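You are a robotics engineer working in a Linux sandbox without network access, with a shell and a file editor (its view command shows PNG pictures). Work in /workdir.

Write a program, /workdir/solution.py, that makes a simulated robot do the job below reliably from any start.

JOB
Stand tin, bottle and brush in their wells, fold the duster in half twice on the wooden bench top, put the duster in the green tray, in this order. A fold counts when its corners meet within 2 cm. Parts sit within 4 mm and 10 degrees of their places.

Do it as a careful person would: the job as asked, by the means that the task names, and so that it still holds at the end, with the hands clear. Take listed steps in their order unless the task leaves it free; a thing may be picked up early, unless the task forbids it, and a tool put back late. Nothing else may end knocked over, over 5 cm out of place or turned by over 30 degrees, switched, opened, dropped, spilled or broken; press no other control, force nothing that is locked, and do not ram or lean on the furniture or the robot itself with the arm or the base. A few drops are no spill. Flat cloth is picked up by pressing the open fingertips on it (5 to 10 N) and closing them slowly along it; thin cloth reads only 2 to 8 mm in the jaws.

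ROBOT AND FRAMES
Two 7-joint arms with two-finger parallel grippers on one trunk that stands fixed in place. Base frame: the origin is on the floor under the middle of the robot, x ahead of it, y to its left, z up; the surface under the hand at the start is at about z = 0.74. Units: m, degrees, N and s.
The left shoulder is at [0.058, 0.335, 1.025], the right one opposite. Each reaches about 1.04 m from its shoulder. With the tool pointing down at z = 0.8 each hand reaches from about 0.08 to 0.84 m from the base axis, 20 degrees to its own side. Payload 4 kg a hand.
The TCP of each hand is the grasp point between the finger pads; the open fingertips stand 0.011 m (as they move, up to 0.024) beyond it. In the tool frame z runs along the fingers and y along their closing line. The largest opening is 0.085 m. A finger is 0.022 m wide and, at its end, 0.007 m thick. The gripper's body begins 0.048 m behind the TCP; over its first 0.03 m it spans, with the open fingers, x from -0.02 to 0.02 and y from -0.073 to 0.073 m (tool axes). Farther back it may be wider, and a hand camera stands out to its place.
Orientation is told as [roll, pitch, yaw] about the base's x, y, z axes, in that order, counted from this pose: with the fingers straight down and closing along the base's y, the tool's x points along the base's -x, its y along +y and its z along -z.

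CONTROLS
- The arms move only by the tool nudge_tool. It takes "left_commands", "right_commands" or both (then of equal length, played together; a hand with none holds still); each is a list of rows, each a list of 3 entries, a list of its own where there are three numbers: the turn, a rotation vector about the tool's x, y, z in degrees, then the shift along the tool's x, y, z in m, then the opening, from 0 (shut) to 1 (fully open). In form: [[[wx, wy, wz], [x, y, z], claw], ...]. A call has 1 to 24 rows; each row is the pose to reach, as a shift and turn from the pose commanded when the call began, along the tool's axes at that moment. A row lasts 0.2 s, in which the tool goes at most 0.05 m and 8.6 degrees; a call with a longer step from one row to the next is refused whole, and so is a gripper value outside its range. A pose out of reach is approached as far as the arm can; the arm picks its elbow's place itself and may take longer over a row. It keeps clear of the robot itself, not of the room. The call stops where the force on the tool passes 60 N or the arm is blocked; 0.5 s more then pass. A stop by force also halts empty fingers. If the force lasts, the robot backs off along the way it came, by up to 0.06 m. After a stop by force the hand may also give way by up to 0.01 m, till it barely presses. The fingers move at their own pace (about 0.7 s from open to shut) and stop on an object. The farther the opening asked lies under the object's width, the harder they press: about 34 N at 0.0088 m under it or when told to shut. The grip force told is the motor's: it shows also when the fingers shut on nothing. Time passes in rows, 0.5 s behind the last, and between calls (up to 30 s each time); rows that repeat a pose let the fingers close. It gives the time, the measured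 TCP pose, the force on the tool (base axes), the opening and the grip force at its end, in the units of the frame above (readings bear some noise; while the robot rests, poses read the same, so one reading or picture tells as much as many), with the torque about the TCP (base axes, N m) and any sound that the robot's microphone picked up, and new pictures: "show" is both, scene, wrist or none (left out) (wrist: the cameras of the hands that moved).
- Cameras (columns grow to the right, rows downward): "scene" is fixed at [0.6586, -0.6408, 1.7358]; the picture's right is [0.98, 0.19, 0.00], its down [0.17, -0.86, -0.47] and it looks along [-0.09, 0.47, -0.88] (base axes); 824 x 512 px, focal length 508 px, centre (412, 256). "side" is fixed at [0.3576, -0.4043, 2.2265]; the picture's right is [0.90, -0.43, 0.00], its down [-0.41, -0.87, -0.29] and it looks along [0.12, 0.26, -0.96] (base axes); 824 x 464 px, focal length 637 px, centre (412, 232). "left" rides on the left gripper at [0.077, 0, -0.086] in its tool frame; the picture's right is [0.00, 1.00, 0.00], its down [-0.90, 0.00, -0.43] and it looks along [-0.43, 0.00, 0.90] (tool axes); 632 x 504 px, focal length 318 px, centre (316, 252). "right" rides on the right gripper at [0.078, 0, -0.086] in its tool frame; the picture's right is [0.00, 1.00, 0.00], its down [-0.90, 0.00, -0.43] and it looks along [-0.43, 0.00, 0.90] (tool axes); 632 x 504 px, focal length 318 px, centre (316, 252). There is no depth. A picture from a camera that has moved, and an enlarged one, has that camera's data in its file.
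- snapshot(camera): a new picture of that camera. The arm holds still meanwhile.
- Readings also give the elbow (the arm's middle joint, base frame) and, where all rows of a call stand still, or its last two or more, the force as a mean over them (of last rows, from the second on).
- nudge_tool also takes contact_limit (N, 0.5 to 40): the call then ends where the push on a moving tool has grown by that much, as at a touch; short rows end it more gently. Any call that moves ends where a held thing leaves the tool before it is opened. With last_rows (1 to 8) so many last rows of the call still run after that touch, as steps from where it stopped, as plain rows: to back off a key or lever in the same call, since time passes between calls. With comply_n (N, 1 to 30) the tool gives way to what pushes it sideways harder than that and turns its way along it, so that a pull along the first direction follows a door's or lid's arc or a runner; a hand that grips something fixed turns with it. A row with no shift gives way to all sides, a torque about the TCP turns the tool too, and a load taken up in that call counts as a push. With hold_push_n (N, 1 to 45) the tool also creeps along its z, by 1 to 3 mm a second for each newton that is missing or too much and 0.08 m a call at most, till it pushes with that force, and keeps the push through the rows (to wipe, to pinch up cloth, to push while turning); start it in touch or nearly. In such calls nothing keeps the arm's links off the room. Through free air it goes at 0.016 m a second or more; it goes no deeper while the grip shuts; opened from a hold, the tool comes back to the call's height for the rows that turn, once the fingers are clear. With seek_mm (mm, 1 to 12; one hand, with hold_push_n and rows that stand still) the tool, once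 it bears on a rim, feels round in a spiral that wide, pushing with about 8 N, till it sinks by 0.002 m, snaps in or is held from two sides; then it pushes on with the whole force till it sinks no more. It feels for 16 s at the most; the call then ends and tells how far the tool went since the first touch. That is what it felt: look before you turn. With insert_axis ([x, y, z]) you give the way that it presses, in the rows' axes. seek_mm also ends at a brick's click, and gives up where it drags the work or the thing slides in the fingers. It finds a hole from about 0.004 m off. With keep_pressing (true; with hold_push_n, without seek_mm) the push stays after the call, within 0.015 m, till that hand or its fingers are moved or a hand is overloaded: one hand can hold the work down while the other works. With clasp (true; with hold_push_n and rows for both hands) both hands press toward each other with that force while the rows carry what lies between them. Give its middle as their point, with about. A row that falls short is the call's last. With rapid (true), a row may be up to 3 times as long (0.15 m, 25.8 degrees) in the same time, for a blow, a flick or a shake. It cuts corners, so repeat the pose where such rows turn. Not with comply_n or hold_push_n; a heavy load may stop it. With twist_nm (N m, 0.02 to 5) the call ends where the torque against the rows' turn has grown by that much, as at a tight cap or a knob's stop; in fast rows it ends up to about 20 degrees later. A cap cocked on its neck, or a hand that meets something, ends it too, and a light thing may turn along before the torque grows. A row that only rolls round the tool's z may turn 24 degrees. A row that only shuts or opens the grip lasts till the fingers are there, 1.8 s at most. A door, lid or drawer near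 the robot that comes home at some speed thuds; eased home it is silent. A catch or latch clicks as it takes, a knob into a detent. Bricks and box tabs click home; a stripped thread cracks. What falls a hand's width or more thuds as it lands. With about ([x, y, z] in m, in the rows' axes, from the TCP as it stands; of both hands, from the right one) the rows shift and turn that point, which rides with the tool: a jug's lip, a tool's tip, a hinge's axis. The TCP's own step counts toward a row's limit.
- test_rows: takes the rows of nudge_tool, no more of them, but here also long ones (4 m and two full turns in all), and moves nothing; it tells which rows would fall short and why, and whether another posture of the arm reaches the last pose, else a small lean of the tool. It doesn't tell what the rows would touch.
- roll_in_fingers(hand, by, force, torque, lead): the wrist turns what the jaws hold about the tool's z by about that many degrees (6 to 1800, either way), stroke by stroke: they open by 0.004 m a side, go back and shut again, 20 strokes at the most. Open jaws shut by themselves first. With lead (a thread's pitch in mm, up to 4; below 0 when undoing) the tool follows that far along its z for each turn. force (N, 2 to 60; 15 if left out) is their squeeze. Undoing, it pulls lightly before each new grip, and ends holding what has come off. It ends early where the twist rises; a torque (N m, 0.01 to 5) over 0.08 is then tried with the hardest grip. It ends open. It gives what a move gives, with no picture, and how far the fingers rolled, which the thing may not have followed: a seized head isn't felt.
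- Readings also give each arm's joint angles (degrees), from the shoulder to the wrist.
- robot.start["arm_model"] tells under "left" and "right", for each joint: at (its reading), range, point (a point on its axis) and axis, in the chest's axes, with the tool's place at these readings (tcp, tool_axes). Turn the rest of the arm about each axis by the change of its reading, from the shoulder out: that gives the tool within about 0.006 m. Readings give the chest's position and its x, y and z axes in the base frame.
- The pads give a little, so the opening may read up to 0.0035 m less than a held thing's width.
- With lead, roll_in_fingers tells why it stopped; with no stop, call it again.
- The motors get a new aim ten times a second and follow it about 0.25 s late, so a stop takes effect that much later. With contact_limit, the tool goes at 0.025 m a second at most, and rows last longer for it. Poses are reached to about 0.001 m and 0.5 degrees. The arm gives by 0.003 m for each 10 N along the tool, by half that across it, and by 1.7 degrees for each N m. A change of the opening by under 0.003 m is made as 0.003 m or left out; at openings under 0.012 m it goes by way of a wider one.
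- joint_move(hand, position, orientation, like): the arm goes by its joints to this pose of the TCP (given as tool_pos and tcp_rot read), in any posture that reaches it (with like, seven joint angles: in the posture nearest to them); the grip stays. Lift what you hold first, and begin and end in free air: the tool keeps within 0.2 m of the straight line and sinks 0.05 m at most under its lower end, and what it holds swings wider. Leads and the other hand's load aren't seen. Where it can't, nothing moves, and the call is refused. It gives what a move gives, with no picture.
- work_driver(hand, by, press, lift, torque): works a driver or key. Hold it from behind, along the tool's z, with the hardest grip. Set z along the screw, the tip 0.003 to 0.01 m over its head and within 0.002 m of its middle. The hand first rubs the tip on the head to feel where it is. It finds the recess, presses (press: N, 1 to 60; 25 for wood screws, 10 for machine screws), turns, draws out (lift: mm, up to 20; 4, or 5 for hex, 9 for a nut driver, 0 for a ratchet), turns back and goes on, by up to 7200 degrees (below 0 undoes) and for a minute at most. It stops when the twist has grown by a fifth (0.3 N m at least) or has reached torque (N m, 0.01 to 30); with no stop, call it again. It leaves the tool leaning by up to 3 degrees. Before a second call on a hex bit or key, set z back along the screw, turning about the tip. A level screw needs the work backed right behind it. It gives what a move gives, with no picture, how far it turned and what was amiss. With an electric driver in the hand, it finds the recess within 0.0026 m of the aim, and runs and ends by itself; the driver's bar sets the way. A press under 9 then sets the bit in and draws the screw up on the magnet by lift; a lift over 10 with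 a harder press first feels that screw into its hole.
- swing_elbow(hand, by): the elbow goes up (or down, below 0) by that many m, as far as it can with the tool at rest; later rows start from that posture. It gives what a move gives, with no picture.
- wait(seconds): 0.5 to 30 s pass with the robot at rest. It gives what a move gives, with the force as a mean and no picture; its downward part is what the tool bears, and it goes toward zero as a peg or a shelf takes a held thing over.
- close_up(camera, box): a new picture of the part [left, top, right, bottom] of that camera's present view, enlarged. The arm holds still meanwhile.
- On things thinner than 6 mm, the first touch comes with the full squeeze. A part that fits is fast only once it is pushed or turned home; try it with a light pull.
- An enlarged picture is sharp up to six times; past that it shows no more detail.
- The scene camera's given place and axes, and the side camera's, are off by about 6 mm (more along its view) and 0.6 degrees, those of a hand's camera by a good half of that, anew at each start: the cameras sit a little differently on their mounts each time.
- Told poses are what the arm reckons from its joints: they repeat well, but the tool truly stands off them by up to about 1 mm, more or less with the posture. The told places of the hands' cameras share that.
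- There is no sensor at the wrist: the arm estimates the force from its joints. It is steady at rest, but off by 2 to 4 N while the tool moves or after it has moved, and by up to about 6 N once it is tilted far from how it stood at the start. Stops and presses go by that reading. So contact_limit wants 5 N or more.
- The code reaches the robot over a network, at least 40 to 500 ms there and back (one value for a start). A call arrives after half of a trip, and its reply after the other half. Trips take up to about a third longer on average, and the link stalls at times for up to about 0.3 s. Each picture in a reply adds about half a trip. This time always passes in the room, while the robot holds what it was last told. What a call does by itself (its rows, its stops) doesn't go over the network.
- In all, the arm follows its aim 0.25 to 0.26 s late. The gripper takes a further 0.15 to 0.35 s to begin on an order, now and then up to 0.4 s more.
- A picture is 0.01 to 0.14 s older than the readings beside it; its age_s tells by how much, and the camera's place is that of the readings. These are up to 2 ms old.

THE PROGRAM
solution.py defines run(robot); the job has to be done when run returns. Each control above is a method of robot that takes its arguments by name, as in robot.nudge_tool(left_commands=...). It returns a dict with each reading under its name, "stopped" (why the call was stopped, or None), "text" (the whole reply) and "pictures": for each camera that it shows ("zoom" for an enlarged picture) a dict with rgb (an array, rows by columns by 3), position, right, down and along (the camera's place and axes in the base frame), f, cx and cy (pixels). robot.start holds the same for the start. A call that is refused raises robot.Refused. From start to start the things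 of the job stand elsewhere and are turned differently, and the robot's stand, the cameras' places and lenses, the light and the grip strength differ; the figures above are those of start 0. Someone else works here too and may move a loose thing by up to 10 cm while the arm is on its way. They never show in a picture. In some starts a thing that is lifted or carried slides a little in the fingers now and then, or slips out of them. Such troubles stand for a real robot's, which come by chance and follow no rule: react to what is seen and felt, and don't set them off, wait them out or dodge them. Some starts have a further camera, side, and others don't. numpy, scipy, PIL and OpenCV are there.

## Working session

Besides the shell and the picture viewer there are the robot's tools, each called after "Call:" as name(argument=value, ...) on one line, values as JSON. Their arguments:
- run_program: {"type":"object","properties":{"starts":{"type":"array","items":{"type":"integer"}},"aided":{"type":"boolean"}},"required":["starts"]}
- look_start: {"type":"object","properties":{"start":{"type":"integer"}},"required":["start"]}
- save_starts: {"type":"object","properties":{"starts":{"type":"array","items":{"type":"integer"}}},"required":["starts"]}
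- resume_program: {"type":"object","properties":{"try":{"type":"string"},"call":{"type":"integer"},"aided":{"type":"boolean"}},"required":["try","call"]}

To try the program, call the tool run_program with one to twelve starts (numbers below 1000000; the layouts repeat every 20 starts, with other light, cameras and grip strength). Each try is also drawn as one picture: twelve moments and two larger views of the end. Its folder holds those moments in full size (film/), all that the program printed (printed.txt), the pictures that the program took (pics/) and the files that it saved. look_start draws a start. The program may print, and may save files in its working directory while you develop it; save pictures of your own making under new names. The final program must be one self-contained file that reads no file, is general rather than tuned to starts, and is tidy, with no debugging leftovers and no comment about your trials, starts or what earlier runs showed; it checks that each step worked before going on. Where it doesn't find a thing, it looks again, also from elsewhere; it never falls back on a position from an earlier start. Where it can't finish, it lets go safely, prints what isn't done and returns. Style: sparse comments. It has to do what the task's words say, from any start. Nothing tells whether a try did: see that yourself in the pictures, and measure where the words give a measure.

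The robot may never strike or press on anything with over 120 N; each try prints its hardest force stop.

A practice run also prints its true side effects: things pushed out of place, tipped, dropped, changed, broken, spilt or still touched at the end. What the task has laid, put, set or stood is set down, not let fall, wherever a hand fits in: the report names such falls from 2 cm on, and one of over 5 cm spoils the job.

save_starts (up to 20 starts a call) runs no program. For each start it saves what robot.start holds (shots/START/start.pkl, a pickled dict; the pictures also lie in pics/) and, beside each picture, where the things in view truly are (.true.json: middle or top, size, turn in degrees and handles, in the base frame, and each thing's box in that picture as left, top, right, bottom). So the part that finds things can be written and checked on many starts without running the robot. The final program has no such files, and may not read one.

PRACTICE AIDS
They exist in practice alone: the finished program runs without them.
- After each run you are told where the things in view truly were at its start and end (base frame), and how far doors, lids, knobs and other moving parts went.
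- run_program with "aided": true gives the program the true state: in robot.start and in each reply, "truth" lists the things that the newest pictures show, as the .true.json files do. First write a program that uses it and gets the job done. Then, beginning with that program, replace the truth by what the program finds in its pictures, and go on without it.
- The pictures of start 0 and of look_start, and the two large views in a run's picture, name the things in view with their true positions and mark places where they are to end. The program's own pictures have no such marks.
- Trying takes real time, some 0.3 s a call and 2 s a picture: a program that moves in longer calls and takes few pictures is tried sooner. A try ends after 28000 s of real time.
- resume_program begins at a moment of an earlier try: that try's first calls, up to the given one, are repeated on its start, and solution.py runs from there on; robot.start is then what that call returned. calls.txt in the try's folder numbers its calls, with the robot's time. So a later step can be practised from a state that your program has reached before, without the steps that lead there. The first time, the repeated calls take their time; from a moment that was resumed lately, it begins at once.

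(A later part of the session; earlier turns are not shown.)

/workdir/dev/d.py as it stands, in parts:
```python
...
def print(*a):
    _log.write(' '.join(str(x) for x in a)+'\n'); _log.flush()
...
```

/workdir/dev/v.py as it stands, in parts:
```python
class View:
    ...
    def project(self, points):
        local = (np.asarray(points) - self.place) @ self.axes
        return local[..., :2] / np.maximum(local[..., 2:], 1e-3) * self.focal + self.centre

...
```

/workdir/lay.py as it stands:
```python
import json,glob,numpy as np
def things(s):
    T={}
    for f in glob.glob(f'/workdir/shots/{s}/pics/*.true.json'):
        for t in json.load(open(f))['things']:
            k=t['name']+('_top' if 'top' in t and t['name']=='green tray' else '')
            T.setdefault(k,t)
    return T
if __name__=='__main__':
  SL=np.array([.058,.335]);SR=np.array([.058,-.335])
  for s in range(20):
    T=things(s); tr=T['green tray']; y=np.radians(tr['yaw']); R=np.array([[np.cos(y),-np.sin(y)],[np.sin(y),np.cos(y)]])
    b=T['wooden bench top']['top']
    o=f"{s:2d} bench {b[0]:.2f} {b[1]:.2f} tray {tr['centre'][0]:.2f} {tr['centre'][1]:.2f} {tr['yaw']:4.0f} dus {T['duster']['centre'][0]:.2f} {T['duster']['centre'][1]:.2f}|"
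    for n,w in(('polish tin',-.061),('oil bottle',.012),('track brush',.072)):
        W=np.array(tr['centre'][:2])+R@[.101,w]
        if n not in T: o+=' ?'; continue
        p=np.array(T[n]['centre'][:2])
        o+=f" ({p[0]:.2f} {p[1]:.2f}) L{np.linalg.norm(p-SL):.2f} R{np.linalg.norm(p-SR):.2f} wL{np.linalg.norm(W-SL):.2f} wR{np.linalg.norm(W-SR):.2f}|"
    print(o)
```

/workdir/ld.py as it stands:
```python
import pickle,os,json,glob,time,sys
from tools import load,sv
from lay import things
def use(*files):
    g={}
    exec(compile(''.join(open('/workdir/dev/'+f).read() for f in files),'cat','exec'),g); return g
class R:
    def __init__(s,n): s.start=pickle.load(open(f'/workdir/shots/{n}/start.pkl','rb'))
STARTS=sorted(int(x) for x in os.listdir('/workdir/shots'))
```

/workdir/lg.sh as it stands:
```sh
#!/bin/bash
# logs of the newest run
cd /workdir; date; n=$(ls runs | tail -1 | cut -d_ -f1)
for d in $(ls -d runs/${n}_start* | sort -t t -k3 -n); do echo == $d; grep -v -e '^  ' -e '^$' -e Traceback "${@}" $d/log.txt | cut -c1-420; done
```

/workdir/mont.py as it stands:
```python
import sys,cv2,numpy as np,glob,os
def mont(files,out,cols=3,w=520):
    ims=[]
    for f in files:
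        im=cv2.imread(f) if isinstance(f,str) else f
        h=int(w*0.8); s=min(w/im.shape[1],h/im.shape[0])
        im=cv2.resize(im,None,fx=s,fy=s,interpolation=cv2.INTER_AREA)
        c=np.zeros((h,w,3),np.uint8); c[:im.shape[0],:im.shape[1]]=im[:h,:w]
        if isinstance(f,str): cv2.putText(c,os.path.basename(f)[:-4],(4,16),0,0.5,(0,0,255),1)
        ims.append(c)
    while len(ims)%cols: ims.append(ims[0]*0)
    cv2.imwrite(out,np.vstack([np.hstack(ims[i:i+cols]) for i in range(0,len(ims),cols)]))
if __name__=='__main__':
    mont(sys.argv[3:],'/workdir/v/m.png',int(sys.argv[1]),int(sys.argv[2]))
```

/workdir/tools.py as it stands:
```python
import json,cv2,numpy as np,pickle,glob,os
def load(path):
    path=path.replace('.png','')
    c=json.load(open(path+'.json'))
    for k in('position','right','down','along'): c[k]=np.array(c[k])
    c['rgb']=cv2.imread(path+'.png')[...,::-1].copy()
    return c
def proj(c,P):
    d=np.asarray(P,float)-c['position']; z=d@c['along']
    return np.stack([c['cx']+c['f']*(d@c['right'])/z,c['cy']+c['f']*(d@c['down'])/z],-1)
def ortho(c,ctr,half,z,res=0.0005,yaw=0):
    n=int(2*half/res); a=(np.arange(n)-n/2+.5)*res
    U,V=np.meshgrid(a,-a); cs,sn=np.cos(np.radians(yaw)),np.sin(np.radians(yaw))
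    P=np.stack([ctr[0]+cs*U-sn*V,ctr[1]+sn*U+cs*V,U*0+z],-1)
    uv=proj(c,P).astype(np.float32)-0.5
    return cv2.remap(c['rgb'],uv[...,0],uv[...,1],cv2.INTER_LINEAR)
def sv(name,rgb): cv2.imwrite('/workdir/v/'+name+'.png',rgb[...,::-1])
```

Call:
run_program(starts=[19,39,59,79,99,119], aided=true)

```text
start 19: the program ran to its end; ended at 93 s after 43 calls; force stops 0; side effects: none; picture: runs/027_start19/film.png
truly, at the start (base frame, m): green tray middle [0.517, -0.289, 0.752], turned 8.0 degrees; polish tin middle [0.737, 0.274, 0.758], turned -163.0 degrees; oil bottle middle [0.587, 0.302, 0.789], turned 70.0 degrees; track brush middle [0.746, 0.182, 0.783], turned 177.0 degrees; duster middle [0.524, 0.049, 0.742], its own corners [[0.355, 0.195, 0.741], [0.376, -0.117, 0.741], [0.694, -0.093, 0.742], [0.669, 0.204, 0.741]], 98% lying open; wooden bench top top [0.562, -0.025, 0.74], turned 90.0 degrees; green tray top [0.478, -0.295, 0.744], turned 8.0 degrees; guide block middle [0.545, 0.455, 0.751], turned -90.0 degrees; rivet carton middle [0.56, -0.51, 0.748], turned 0.0 degrees; guide block middle [0.615, 0.455, 0.751], turned -90.0 degrees; roller carton middle [0.425, -0.51, 0.75], turned 0.0 degrees; sash stile middle [0.615, 0.53, 0.8], turned -180.0 degrees
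truly, at the end (base frame, m): green tray middle [0.517, -0.289, 0.752], turned 8.0 degrees; polish tin middle [0.737, 0.274, 0.758], turned -163.0 degrees; oil bottle middle [0.587, 0.302, 0.789], turned 70.0 degrees; track brush middle [0.746, 0.182, 0.783], turned 177.0 degrees; duster middle [0.535, -0.02, 0.746], its own corners [[0.606, 0.067, 0.742], [0.616, 0.018, 0.741], [0.631, 0.029, 0.746], [0.606, 0.062, 0.741]], 27% lying open; wooden bench top top [0.562, -0.025, 0.74], turned 90.0 degrees; green tray top [0.478, -0.295, 0.744], turned 8.0 degrees; roller carton middle [0.425, -0.51, 0.75], turned 0.0 degrees; brown card box right front ear middle [0.402, -0.681, 0.741], turned to -0.0 degrees (shut 90.0, open 0.0); brown card box inner wall middle [0.515, -0.621, 0.741], turned to -0.0 degrees (shut 90.0, open 0.0); brown card box wall top middle [0.515, -0.65, 0.741], turned to -0.0 degrees (shut 90.0, open 0.0); rivet carton middle [0.56, -0.51, 0.748], turned 0.0 degrees; brown card box front wall middle [0.515, -0.68, 0.741], turned to -0.0 degrees (shut 90.0, open 0.0); brown card box right side middle [0.402, -0.798, 0.741], turned to 0.0 degrees (shut 90.0, open 0.0); brown card box middle [0.515, -0.798, 0.741], turned -180.0 degrees; brown card box left front ear middle [0.628, -0.681, 0.741], turned to -0.0 degrees (shut 90.0, open 0.0)
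truly, parts that move: brown card box right front ear turns from 90 (shut) to 0 (open) degrees: -0 at the start, -0 to -0 on the way, -0 at the end; brown card box inner wall turns from 90 (shut) to 0 (open) degrees: -0 at the start, -0 to -0 on the way, -0 at the end; brown card box wall top turns from 90 (shut) to 0 (open) degrees: -0 at the start, -0 to -0 on the way, -0 at the end; brown card box front wall turns from 90 (shut) to 0 (open) degrees: -0 at the start, -0 to -0 on the way, -0 at the end; brown card box right side turns from 90 (shut) to 0 (open) degrees: 0 at the start, 0 to 0 on the way, 0 at the end; brown card box left front ear turns from 90 (shut) to 0 (open) degrees: -0 at the start, -0 to -0 on the way, -0 at the end

start 39: the program ran to its end; ended at 100 s after 45 calls; force stops 0; side effects: none; picture: runs/027_start39/film.png
truly, at the start (base frame, m): green tray middle [0.517, -0.289, 0.752], turned 8.0 degrees; polish tin middle [0.737, 0.274, 0.758], turned -163.0 degrees; oil bottle middle [0.587, 0.302, 0.789], turned 70.0 degrees; track brush middle [0.746, 0.182, 0.783], turned 177.0 degrees; duster middle [0.524, 0.049, 0.742], its own corners [[0.355, 0.195, 0.741], [0.376, -0.117, 0.741], [0.694, -0.093, 0.742], [0.669, 0.204, 0.741]], 98% lying open; wooden bench top top [0.562, -0.025, 0.74], turned 90.0 degrees; green tray top [0.478, -0.295, 0.744], turned 8.0 degrees; guide block middle [0.545, 0.455, 0.751], turned -90.0 degrees; guide block middle [0.615, 0.455, 0.751], turned -90.0 degrees; sash stile middle [0.615, 0.53, 0.8], turned -180.0 degrees; sash roller middle [0.52, 0.54, 0.758], turned -90.0 degrees; rivet carton middle [0.56, -0.51, 0.748], turned 0.0 degrees; roller carton middle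 [0.425, -0.51, 0.75], turned 0.0 degrees
truly, at the end (base frame, m): green tray middle [0.517, -0.289, 0.752], turned 8.0 degrees; polish tin middle [0.737, 0.274, 0.758], turned -163.0 degrees; oil bottle middle [0.587, 0.302, 0.789], turned 70.0 degrees; track brush middle [0.746, 0.182, 0.783], turned 177.0 degrees; duster middle [0.535, -0.028, 0.751], its own corners [[0.61, 0.07, 0.741], [0.56, 0.025, 0.741], [0.588, -0.011, 0.741], [0.648, -0.018, 0.744]], 29% lying open; wooden bench top top [0.562, -0.025, 0.74], turned 90.0 degrees; green tray top [0.478, -0.295, 0.744], turned 8.0 degrees; dust seal middle [0.44, 0.625, 0.752], turned -90.0 degrees; sash roller middle [0.52, 0.54, 0.758], turned -90.0 degrees; sash roller middle [0.52, 0.625, 0.758], turned -90.0 degrees; guide block middle [0.545, 0.455, 0.751], turned -90.0 degrees; sash stile middle [0.615, 0.53, 0.8], turned -180.0 degrees; sash stile middle [0.615, 0.615, 0.8], turned -180.0 degrees; roller rail middle [0.405, 0.825, 0.762], turned -90.0 degrees; guide block middle [0.615, 0.455, 0.751], turned -90.0 degrees
truly, parts that move: brown card box right front ear turns from 90 (shut) to 0 (open) degrees: -0 at the start, -0 to -0 on the way, -0 at the end; brown card box inner wall turns from 90 (shut) to 0 (open) degrees: -0 at the start, -0 to -0 on the way, -0 at the end; brown card box wall top turns from 90 (shut) to 0 (open) degrees: -0 at the start, -0 to -0 on the way, -0 at the end; brown card box front wall turns from 90 (shut) to 0 (open) degrees: -0 at the start, -0 to -0 on the way, -0 at the end; brown card box right side turns from 90 (shut) to 0 (open) degrees: 0 at the start, 0 to 0 on the way, 0 at the end; brown card box left front ear turns from 90 (shut) to 0 (open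) degrees: -0 at the start, -0 to -0 on the way, -0 at the end

start 59: the program ran to its end; ended at 108 s after 47 calls; force stops 0; side effects: none; picture: runs/027_start59/film.png
truly, at the start (base frame, m): green tray middle [0.517, -0.289, 0.752], turned 8.0 degrees; polish tin middle [0.737, 0.274, 0.758], turned -163.0 degrees; oil bottle middle [0.587, 0.302, 0.789], turned 70.0 degrees; track brush middle [0.746, 0.182, 0.783], turned 177.0 degrees; duster middle [0.524, 0.049, 0.742], its own corners [[0.355, 0.195, 0.741], [0.376, -0.117, 0.741], [0.694, -0.093, 0.742], [0.669, 0.204, 0.741]], 98% lying open; wooden bench top top [0.562, -0.025, 0.74], turned 90.0 degrees; green tray top [0.478, -0.295, 0.744], turned 8.0 degrees; guide block middle [0.545, 0.455, 0.751], turned -90.0 degrees; guide block middle [0.615, 0.455, 0.751], turned -90.0 degrees; sash stile middle [0.615, 0.53, 0.8], turned -180.0 degrees; sash roller middle [0.52, 0.54, 0.758], turned -90.0 degrees; rivet carton middle [0.56, -0.51, 0.748], turned 0.0 degrees; roller carton middle [0.425, -0.51, 0.75], turned 0.0 degrees; sash stile middle [0.615, 0.615, 0.8], turned -180.0 degrees
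truly, at the end (base frame, m): green tray middle [0.517, -0.289, 0.752], turned 8.0 degrees; polish tin middle [0.737, 0.274, 0.758], turned -163.0 degrees; oil bottle middle [0.587, 0.302, 0.789], turned 70.0 degrees; track brush middle [0.746, 0.182, 0.783], turned 177.0 degrees; duster middle [0.528, 0.0, 0.745], its own corners [[0.609, 0.087, 0.742], [0.594, 0.083, 0.741], [0.601, 0.061, 0.743], [0.623, 0.041, 0.745]], 29% lying open; wooden bench top top [0.562, -0.025, 0.74], turned 90.0 degrees; green tray top [0.478, -0.295, 0.744], turned 8.0 degrees; roller carton middle [0.425, -0.51, 0.75], turned 0.0 degrees; brown card box right front ear middle [0.402, -0.681, 0.741], turned to -0.0 degrees (shut 90.0, open 0.0); brown card box inner wall middle [0.515, -0.621, 0.741], turned to -0.0 degrees (shut 90.0, open 0.0); brown card box wall top middle [0.515, -0.65, 0.741], turned to -0.0 degrees (shut 90.0, open 0.0); rivet carton middle [0.56, -0.51, 0.748], turned 0.0 degrees; brown card box front wall middle [0.515, -0.68, 0.741], turned to -0.0 degrees (shut 90.0, open 0.0); brown card box right side middle [0.402, -0.798, 0.741], turned to 0.0 degrees (shut 90.0, open 0.0); brown card box middle [0.515, -0.798, 0.741], turned -180.0 degrees; brown card box left front ear middle [0.628, -0.681, 0.741], turned to -0.0 degrees (shut 90.0, open 0.0)
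truly, parts that move: brown card box right front ear turns from 90 (shut) to 0 (open) degrees: -0 at the start, -0 to -0 on the way, -0 at the end; brown card box inner wall turns from 90 (shut) to 0 (open) degrees: -0 at the start, -0 to -0 on the way, -0 at the end; brown card box wall top turns from 90 (shut) to 0 (open) degrees: -0 at the start, -0 to -0 on the way, -0 at the end; brown card box front wall turns from 90 (shut) to 0 (open) degrees: -0 at the start, -0 to -0 on the way, -0 at the end; brown card box right side turns from 90 (shut) to 0 (open) degrees: 0 at the start, 0 to 0 on the way, 0 at the end; brown card box left front ear turns from 90 (shut) to 0 (open) degrees: -0 at the start, -0 to -0 on the way, -0 at the end

start 79: the program ran to its end; ended at 110 s after 47 calls; force stops 0; side effects: none; picture: runs/027_start79/film.png
truly, at the start (base frame, m): green tray middle [0.517, -0.289, 0.752], turned 8.0 degrees; polish tin middle [0.737, 0.274, 0.758], turned -163.0 degrees; oil bottle middle [0.587, 0.302, 0.789], turned 70.0 degrees; track brush middle [0.746, 0.182, 0.783], turned 177.0 degrees; duster middle [0.524, 0.049, 0.742], its own corners [[0.355, 0.195, 0.741], [0.376, -0.117, 0.741], [0.694, -0.093, 0.742], [0.669, 0.204, 0.741]], 98% lying open; wooden bench top top [0.562, -0.025, 0.74], turned 90.0 degrees; green tray top [0.478, -0.295, 0.744], turned 8.0 degrees; rivet carton middle [0.56, -0.51, 0.748], turned 0.0 degrees; roller carton middle [0.425, -0.51, 0.75], turned 0.0 degrees; guide block middle [0.545, 0.455, 0.751], turned -90.0 degrees
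truly, at the end (base frame, m): green tray middle [0.517, -0.289, 0.752], turned 8.0 degrees; polish tin middle [0.737, 0.274, 0.758], turned -163.0 degrees; oil bottle middle [0.587, 0.302, 0.789], turned 70.0 degrees; track brush middle [0.746, 0.182, 0.783], turned 177.0 degrees; duster middle [0.515, 0.005, 0.747], its own corners [[0.571, 0.099, 0.743], [0.562, 0.087, 0.741], [0.604, 0.073, 0.741], [0.567, 0.085, 0.743]], 26% lying open; wooden bench top top [0.562, -0.025, 0.74], turned 90.0 degrees; green tray top [0.478, -0.295, 0.744], turned 8.0 degrees; roller carton middle [0.425, -0.51, 0.75], turned 0.0 degrees; brown card box right front ear middle [0.402, -0.681, 0.741], turned to -0.0 degrees (shut 90.0, open 0.0); brown card box inner wall middle [0.515, -0.621, 0.741], turned to -0.0 degrees (shut 90.0, open 0.0); brown card box wall top middle [0.515, -0.65, 0.741], turned to -0.0 degrees (shut 90.0, open 0.0); rivet carton middle [0.56, -0.51, 0.748], turned 0.0 degrees; brown card box front wall middle [0.515, -0.68, 0.741], turned to -0.0 degrees (shut 90.0, open 0.0); brown card box right side middle [0.402, -0.798, 0.741], turned to 0.0 degrees (shut 90.0, open 0.0); brown card box middle [0.515, -0.798, 0.741], turned 180.0 degrees; brown card box left front ear middle [0.628, -0.681, 0.741], turned to -0.0 degrees (shut 90.0, open 0.0)
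truly, parts that move: brown card box right front ear turns from 90 (shut) to 0 (open) degrees: -0 at the start, -0 to -0 on the way, -0 at the end; brown card box inner wall turns from 90 (shut) to 0 (open) degrees: -0 at the start, -0 to -0 on the way, -0 at the end; brown card box wall top turns from 90 (shut) to 0 (open) degrees: -0 at the start, -0 to -0 on the way, -0 at the end; brown card box front wall turns from 90 (shut) to 0 (open) degrees: -0 at the start, -0 to -0 on the way, -0 at the end; brown card box right side turns from 90 (shut) to 0 (open) degrees: 0 at the start, 0 to 0 on the way, 0 at the end; brown card box left front ear turns from 90 (shut) to 0 (open) degrees: -0 at the start, -0 to -0 on the way, -0 at the end

start 99: the program ran to its end; ended at 110 s after 46 calls; force stops 0; side effects: none; picture: runs/027_start99/film.png
truly, at the start (base frame, m): green tray middle [0.517, -0.289, 0.752], turned 8.0 degrees; polish tin middle [0.737, 0.274, 0.758], turned -163.0 degrees; oil bottle middle [0.587, 0.302, 0.789], turned 70.0 degrees; track brush middle [0.746, 0.182, 0.783], turned 177.0 degrees; duster middle [0.524, 0.049, 0.742], its own corners [[0.355, 0.195, 0.741], [0.376, -0.117, 0.741], [0.694, -0.093, 0.742], [0.669, 0.204, 0.741]], 98% lying open; wooden bench top top [0.562, -0.025, 0.74], turned 90.0 degrees; green tray top [0.478, -0.295, 0.744], turned 8.0 degrees; guide block middle [0.545, 0.455, 0.751], turned -90.0 degrees; guide block middle [0.615, 0.455, 0.751], turned -90.0 degrees; sash stile middle [0.615, 0.53, 0.8], turned -180.0 degrees; sash roller middle [0.52, 0.54, 0.758], turned -90.0 degrees; rivet carton middle [0.56, -0.51, 0.748], turned 0.0 degrees; roller carton middle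 [0.425, -0.51, 0.75], turned 0.0 degrees
truly, at the end (base frame, m): green tray middle [0.517, -0.289, 0.752], turned 8.0 degrees; polish tin middle [0.737, 0.274, 0.758], turned -163.0 degrees; oil bottle middle [0.587, 0.302, 0.789], turned 70.0 degrees; track brush middle [0.746, 0.182, 0.783], turned 177.0 degrees; duster middle [0.537, -0.002, 0.745], its own corners [[0.613, 0.076, 0.744], [0.605, 0.075, 0.741], [0.643, 0.036, 0.741], [0.614, 0.064, 0.743]], 29% lying open; wooden bench top top [0.562, -0.025, 0.74], turned 90.0 degrees; green tray top [0.478, -0.295, 0.744], turned 8.0 degrees; roller carton middle [0.425, -0.51, 0.75], turned 0.0 degrees; brown card box right front ear middle [0.402, -0.681, 0.741], turned to -0.0 degrees (shut 90.0, open 0.0); brown card box inner wall middle [0.515, -0.621, 0.741], turned to -0.0 degrees (shut 90.0, open 0.0); brown card box wall top middle [0.515, -0.65, 0.741], turned to -0.0 degrees (shut 90.0, open 0.0); rivet carton middle [0.56, -0.51, 0.748], turned 0.0 degrees; brown card box front wall middle [0.515, -0.68, 0.741], turned to -0.0 degrees (shut 90.0, open 0.0); brown card box right side middle [0.402, -0.798, 0.741], turned to 0.0 degrees (shut 90.0, open 0.0); brown card box middle [0.515, -0.798, 0.741], turned 180.0 degrees; brown card box left front ear middle [0.628, -0.681, 0.741], turned to -0.0 degrees (shut 90.0, open 0.0)
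truly, parts that move: brown card box right front ear turns from 90 (shut) to 0 (open) degrees: -0 at the start, -0 to -0 on the way, -0 at the end; brown card box inner wall turns from 90 (shut) to 0 (open) degrees: -0 at the start, -0 to -0 on the way, -0 at the end; brown card box wall top turns from 90 (shut) to 0 (open) degrees: -0 at the start, -0 to -0 on the way, -0 at the end; brown card box front wall turns from 90 (shut) to 0 (open) degrees: -0 at the start, -0 to -0 on the way, -0 at the end; brown card box right side turns from 90 (shut) to 0 (open) degrees: 0 at the start, 0 to 0 on the way, 0 at the end; brown card box left front ear turns from 90 (shut) to 0 (open) degrees: -0 at the start, -0 to -0 on the way, -0 at the end

start 119: the program ran to its end; ended at 101 s after 45 calls; force stops 0; side effects: none; picture: runs/027_start119/film.png
truly, at the start (base frame, m): green tray middle [0.517, -0.289, 0.752], turned 8.0 degrees; polish tin middle [0.737, 0.274, 0.758], turned -163.0 degrees; oil bottle middle [0.587, 0.302, 0.789], turned 70.0 degrees; track brush middle [0.746, 0.182, 0.783], turned 177.0 degrees; duster middle [0.524, 0.049, 0.742], its own corners [[0.355, 0.195, 0.741], [0.376, -0.117, 0.741], [0.694, -0.093, 0.742], [0.669, 0.204, 0.741]], 98% lying open; wooden bench top top [0.562, -0.025, 0.74], turned 90.0 degrees; green tray top [0.478, -0.295, 0.744], turned 8.0 degrees; guide block middle [0.545, 0.455, 0.751], turned -90.0 degrees; guide block middle [0.615, 0.455, 0.751], turned -90.0 degrees; sash stile middle [0.615, 0.53, 0.8], turned -180.0 degrees; sash roller middle [0.52, 0.54, 0.758], turned -90.0 degrees
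truly, at the end (base frame, m): green tray middle [0.517, -0.289, 0.752], turned 8.0 degrees; polish tin middle [0.737, 0.274, 0.758], turned -163.0 degrees; oil bottle middle [0.587, 0.302, 0.789], turned 70.0 degrees; track brush middle [0.746, 0.182, 0.783], turned 177.0 degrees; duster middle [0.516, 0.018, 0.75], its own corners [[0.584, 0.095, 0.742], [0.58, 0.061, 0.741], [0.596, 0.095, 0.741], [0.583, 0.081, 0.743]], 24% lying open; wooden bench top top [0.562, -0.025, 0.74], turned 90.0 degrees; green tray top [0.478, -0.295, 0.744], turned 8.0 degrees; roller carton middle [0.425, -0.51, 0.75], turned 0.0 degrees; brown card box right front ear middle [0.402, -0.681, 0.741], turned to -0.0 degrees (shut 90.0, open 0.0); brown card box inner wall middle [0.515, -0.621, 0.741], turned to -0.0 degrees (shut 90.0, open 0.0); brown card box wall top middle [0.515, -0.65, 0.741], turned to -0.0 degrees (shut 90.0, open 0.0); rivet carton middle [0.56, -0.51, 0.748], turned 0.0 degrees; brown card box front wall middle [0.515, -0.68, 0.741], turned to -0.0 degrees (shut 90.0, open 0.0); brown card box right side middle [0.402, -0.798, 0.741], turned to 0.0 degrees (shut 90.0, open 0.0); brown card box middle [0.515, -0.798, 0.741], turned -180.0 degrees; brown card box left front ear middle [0.628, -0.681, 0.741], turned to -0.0 degrees (shut 90.0, open 0.0)
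truly, parts that move: brown card box right front ear turns from 90 (shut) to 0 (open) degrees: -0 at the start, -0 to -0 on the way, -0 at the end; brown card box inner wall turns from 90 (shut) to 0 (open) degrees: -0 at the start, -0 to -0 on the way, -0 at the end; brown card box wall top turns from 90 (shut) to 0 (open) degrees: -0 at the start, -0 to -0 on the way, -0 at the end; brown card box front wall turns from 90 (shut) to 0 (open) degrees: -0 at the start, -0 to -0 on the way, -0 at the end; brown card box right side turns from 90 (shut) to 0 (open) degrees: 0 at the start, 0 to 0 on the way, 0 at the end; brown card box left front ear turns from 90 (shut) to 0 (open) degrees: -0 at the start, -0 to -0 on the way, -0 at the end
```

```bash
cd /workdir; ./lg.sh -e down -e laid | cut -c1-250; F=""; for s in 19 39 59 79 99 119; do F="$F $(ls runs/027_start$s/pics/*zoom*.png)"; done; python3 mont.py 4 330 $F
```

```text
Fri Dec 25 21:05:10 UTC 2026
== runs/027_start19
{}
15s seen [322.5 311.6] 0.95 yaw3 top22
33s pinch w2.3/2.3
38s hang w2.3/2.3 top187 0-3(-13 5 -1) 1-2(-10 0 0) len 319 314
48s seen [159.3 320.7] 0.98 yaw-0 top10 0-3(-7 3 1) 1-2(-4 2 1) len 319 318
73s pinch w6.5/3.9
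75s up w3.1/3.9 top200 MAX 64 0-3(-12 11 7) 1-2(-12 -7 11) 3-2(-34 18 27)
79s hang w3.1/3.9 top205 MAX 48 0-3(6 4 4) 1-2(-15 -2 8) 3-2(2 31 24)
OFF 85s left 7 1 [483.7  71.1 777.9] 90 [ 25. -15.   0.] [41.4, 39.3, 14.0, 126.9, 26.9, -16.2, 28.5] 
93s seen [175.8 169. ] 0.86 yaw-3 top19 MAX 50 0-3(0 5 1) 1-2(-15 -11 -5) 3-2(-25 33 -5)
== runs/027_start39
{'peel': 0.028, 'in0': 0.018, 'tilt': 0}
18s seen [319.1 309.1] 0.96 yaw3 top22
40s pinch w3.6/4.4
44s hang w2.4/2.4 top187 0-3(-9 -7 -34) 1-2(-10 -13 0) len 318 313
55s seen [174.3 326.5] 0.91 yaw1 top16 0-3(-41 -11 0) 1-2(-5 -13 1) len 319 318
80s pinch w2.4/6.8
82s up w2.4/3.6 top194 MAX 117 0-3(-107 -27 40) 1-2(-12 -3 -5) 3-2(50 72 -24)
86s hang w2.4/3.6 top198 MAX 95 0-3(-16 81 40) 1-2(-19 39 -1) 3-2(58 2 -23)
100s seen [188.6 186.5] 0.79 yaw-10 top28 MAX 98 0-3(-38 88 -3) 1-2(-28 36 0) 3-2(60 -7 3)
== runs/027_start59
{'mode': 'tent', 'in0': 0.022, 'gap': 0.07}
20s seen [319.6 309.9] 0.96 yaw4 top22
41s pinch w2.3/2.3
45s hang w2.3/2.3 top187 0-3(-28 -5 -34) 1-2(-14 -15 1) len 319 309
56s seen [174.6 327.1] 0.91 yaw0 top16 0-3(-42 -11 0) 1-2(-5 -14 1) len 319 317
72s pinch w71.2/2.9
73s up w71.2/2.9 top47 0-3(-42 -4 0) 1-2(-1 -17 0) len 308 294
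87s pinch w3.9/2.9
89s up w3.9/2.9 top200 MAX 61 0-3(-43 10 16) 1-2(-8 -20 3) 3-2(31 16 -27)
93s hang w3.9/2.9 top203 MAX 47 0-3(-2 41 18) 1-2(-9 23 2) 3-2(1 -18 -19)
108s seen [172.9 172.7] 0.92 yaw-3 top37 MAX 51 0-3(-14 46 -3) 1-2(-7 22 -2) 3-2(22 -20 2)
== runs/027_start79
{'mode': 'tent', 'lift': 0.05, 'pull': 0.025, 'follow': 0.02, 'in0': 0.022, 'gap': 0.07, 'tilt': 0}
19s seen [319.5 309.3] 0.96 yaw3 top22
46s pinch w2.3/2.3
51s hang w2.3/2.3 top187 0-3(-9 7 -3) 1-2(-9 1 1) len 319 313
61s seen [159.3 322.4] 0.97 yaw-0 top12 0-3(-9 1 1) 1-2(-5 1 1) len 318 318
78s pinch w69.9/3.2
80s up w69.9/3.2 top78 0-3(-7 3 1) 1-2(-3 2 1) len 261 260
89s pinch w8.8/3.2
91s up w7.1/3.2 top216 MAX 43 0-3(-10 10 4) 1-2(-13 -13 24) 3-2(-1 2 36)
96s hang w4.0/3.2 top217 MAX 50 0-3(6 10 5) 1-2(-20 7 22) 3-2(6 8 40)
109s seen [177.4 169.3] 0.83 yaw4 top31 MAX 44 0-3(4 14 0) 1-2(-42 14 0) 3-2(-37 12 2)
== runs/027_start99
{'mode': 'rock', 'peel': 0.018}
20s seen [319.  309.3] 0.96 yaw3 top22
44s pinch w2.4/2.4
49s hang w2.4/2.4 top187 0-3(-8 6 -3) 1-2(-9 1 1) len 318 313
60s seen [158.7 321.3] 0.97 yaw0 top13 0-3(-8 3 1) 1-2(-3 2 1) len 318 317
87s pinch w3.6/4.4
90s up w3.6/4.0 top200 MAX 50 0-3(-10 2 0) 1-2(-36 -7 33) 3-2(-27 8 32)
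95s hang w3.6/4.0 top203 MAX 53 0-3(3 13 2) 1-2(-4 38 30) 3-2(10 27 31)
108s seen [186.7 170.3] 0.84 yaw-3 top18 MAX 54 0-3(-1 12 1) 1-2(-38 39 0) 3-2(-29 28 2)
== runs/027_start119
{'mode': 'tent', 'lift': 0.07, 'pull': 0.0, 'follow': 0.01, 'in0': 0.022, 'gap': 0.07}
16s seen [321.8 308.7] 0.95 yaw3 top22
36s pinch w2.5/3.2
41s hang w2.5/3.2 top187 0-3(-20 6 -2) 1-2(-14 2 0) len 318 314
52s seen [159.6 322.3] 0.97 yaw-0 top13 0-3(-9 3 1) 1-2(-3 1 1) len 319 317
69s pinch w70.0/3.5
71s up w70.0/3.5 top94 0-3(-6 4 1) 1-2(-2 1 1) len 268 265
79s pinch w14.0/3.5
82s up w4.5/3.5 top221 MAX 34 0-3(-10 2 4) 1-2(17 -19 23) 3-2(16 9 20)
86s hang w4.5/3.2 top224 MAX 28 0-3(1 11 4) 1-2(0 -27 6) 3-2(4 -20 18)
101s seen [165.3 158.7] 0.89 yaw2 top31 MAX 38 0-3(1 14 -1) 1-2(-16 -34 0) 3-2(-13 -14 2)
```

View /workdir/v/m.png

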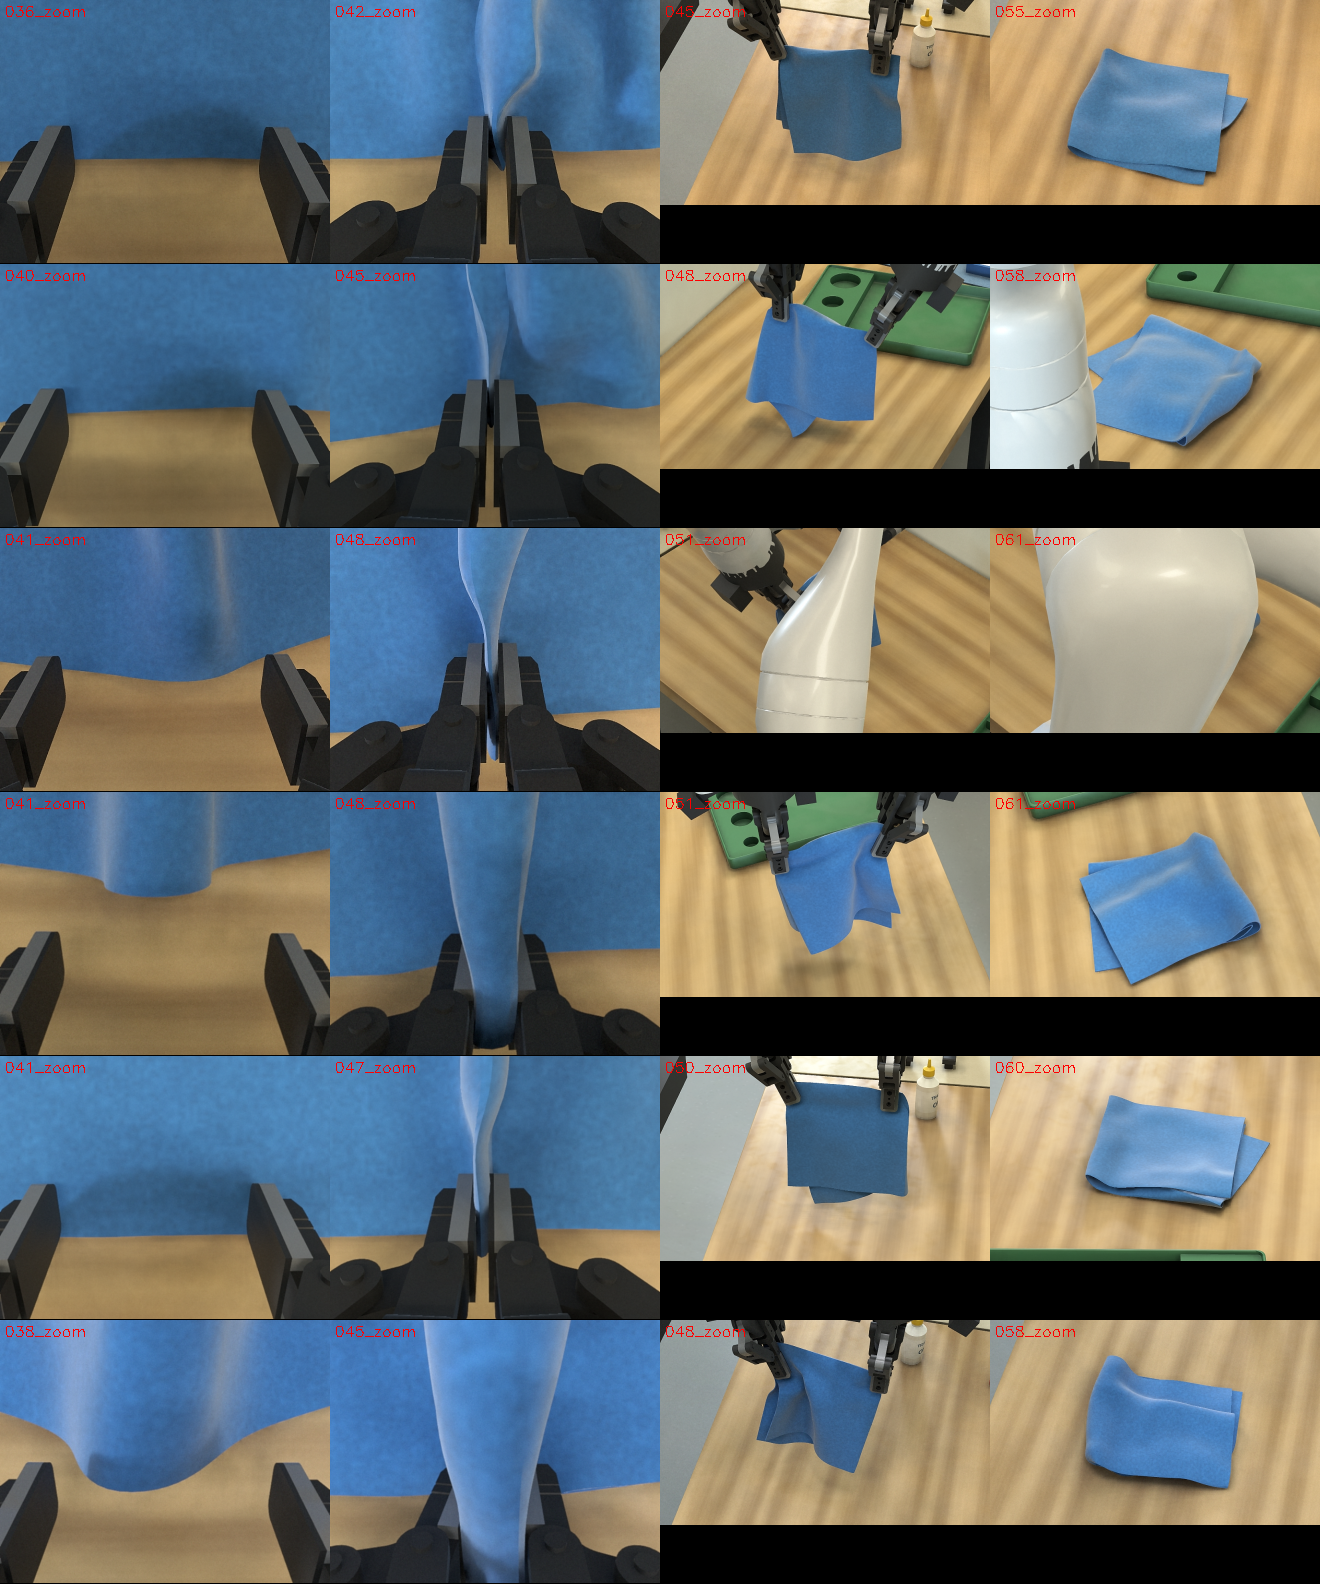

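```bash
cd /workdir; ls runs/027_start39/pics | grep png | head -12 | tr '\n' ' '; python3 - <<'E'
import pickle,cv2,numpy as np
from ld import use
g=use('m.py','v.py','f.py')
ims=[]
for run in ('027_start39','026_start112'):
    L=pickle.load(open(f'runs/{run}/look003.pkl','rb')); p=L['pic']; p['rgb']=cv2.imdecode(p['jpg'],1)
    v=g['View'](p,L['mount'],L['gains']); t=[t for t in L['truth'] if t['name']=='duster'][0]
    C=np.array(t['own_corners']); c=C.mean(0); u=g['unit'](C[2]-C[1]); w=np.cross([0,0,1],u)
    s=np.arange(-380,380)*0.0005
    grid=c+(-s)[:,None,None]*u+(-s)[None,:,None]*w; grid[...,2]=0.741
    im=g['sample'](np.float32(p['rgb']),v.project(grid)); m=im[330:430,330:430].mean((0,1))
    ims.append(np.clip((im-m)*2.5+128,0,255)[...,::-1].astype(np.uint8))
    cl=g['find_cloth'](v,lambda p:(p[...,1]>-0.3)&(p[...,1]<0.38),0.742); print(np.round((cl.corners-C)*1000)[:,:2].tolist())
cv2.imwrite('v/m.png',np.hstack(ims))
E
```

```text
000_left.png 000_right.png 000_scene.png 000_side.png 003_left.png 004_right.png 007_left.png 009_left.png 013_left.png 014_right.png 028_left.png 032_left.png Traceback (most recent call last):
  File "<stdin>", line 13, in <module>
AttributeError: 'NoneType' object has no attribute 'corners'
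```

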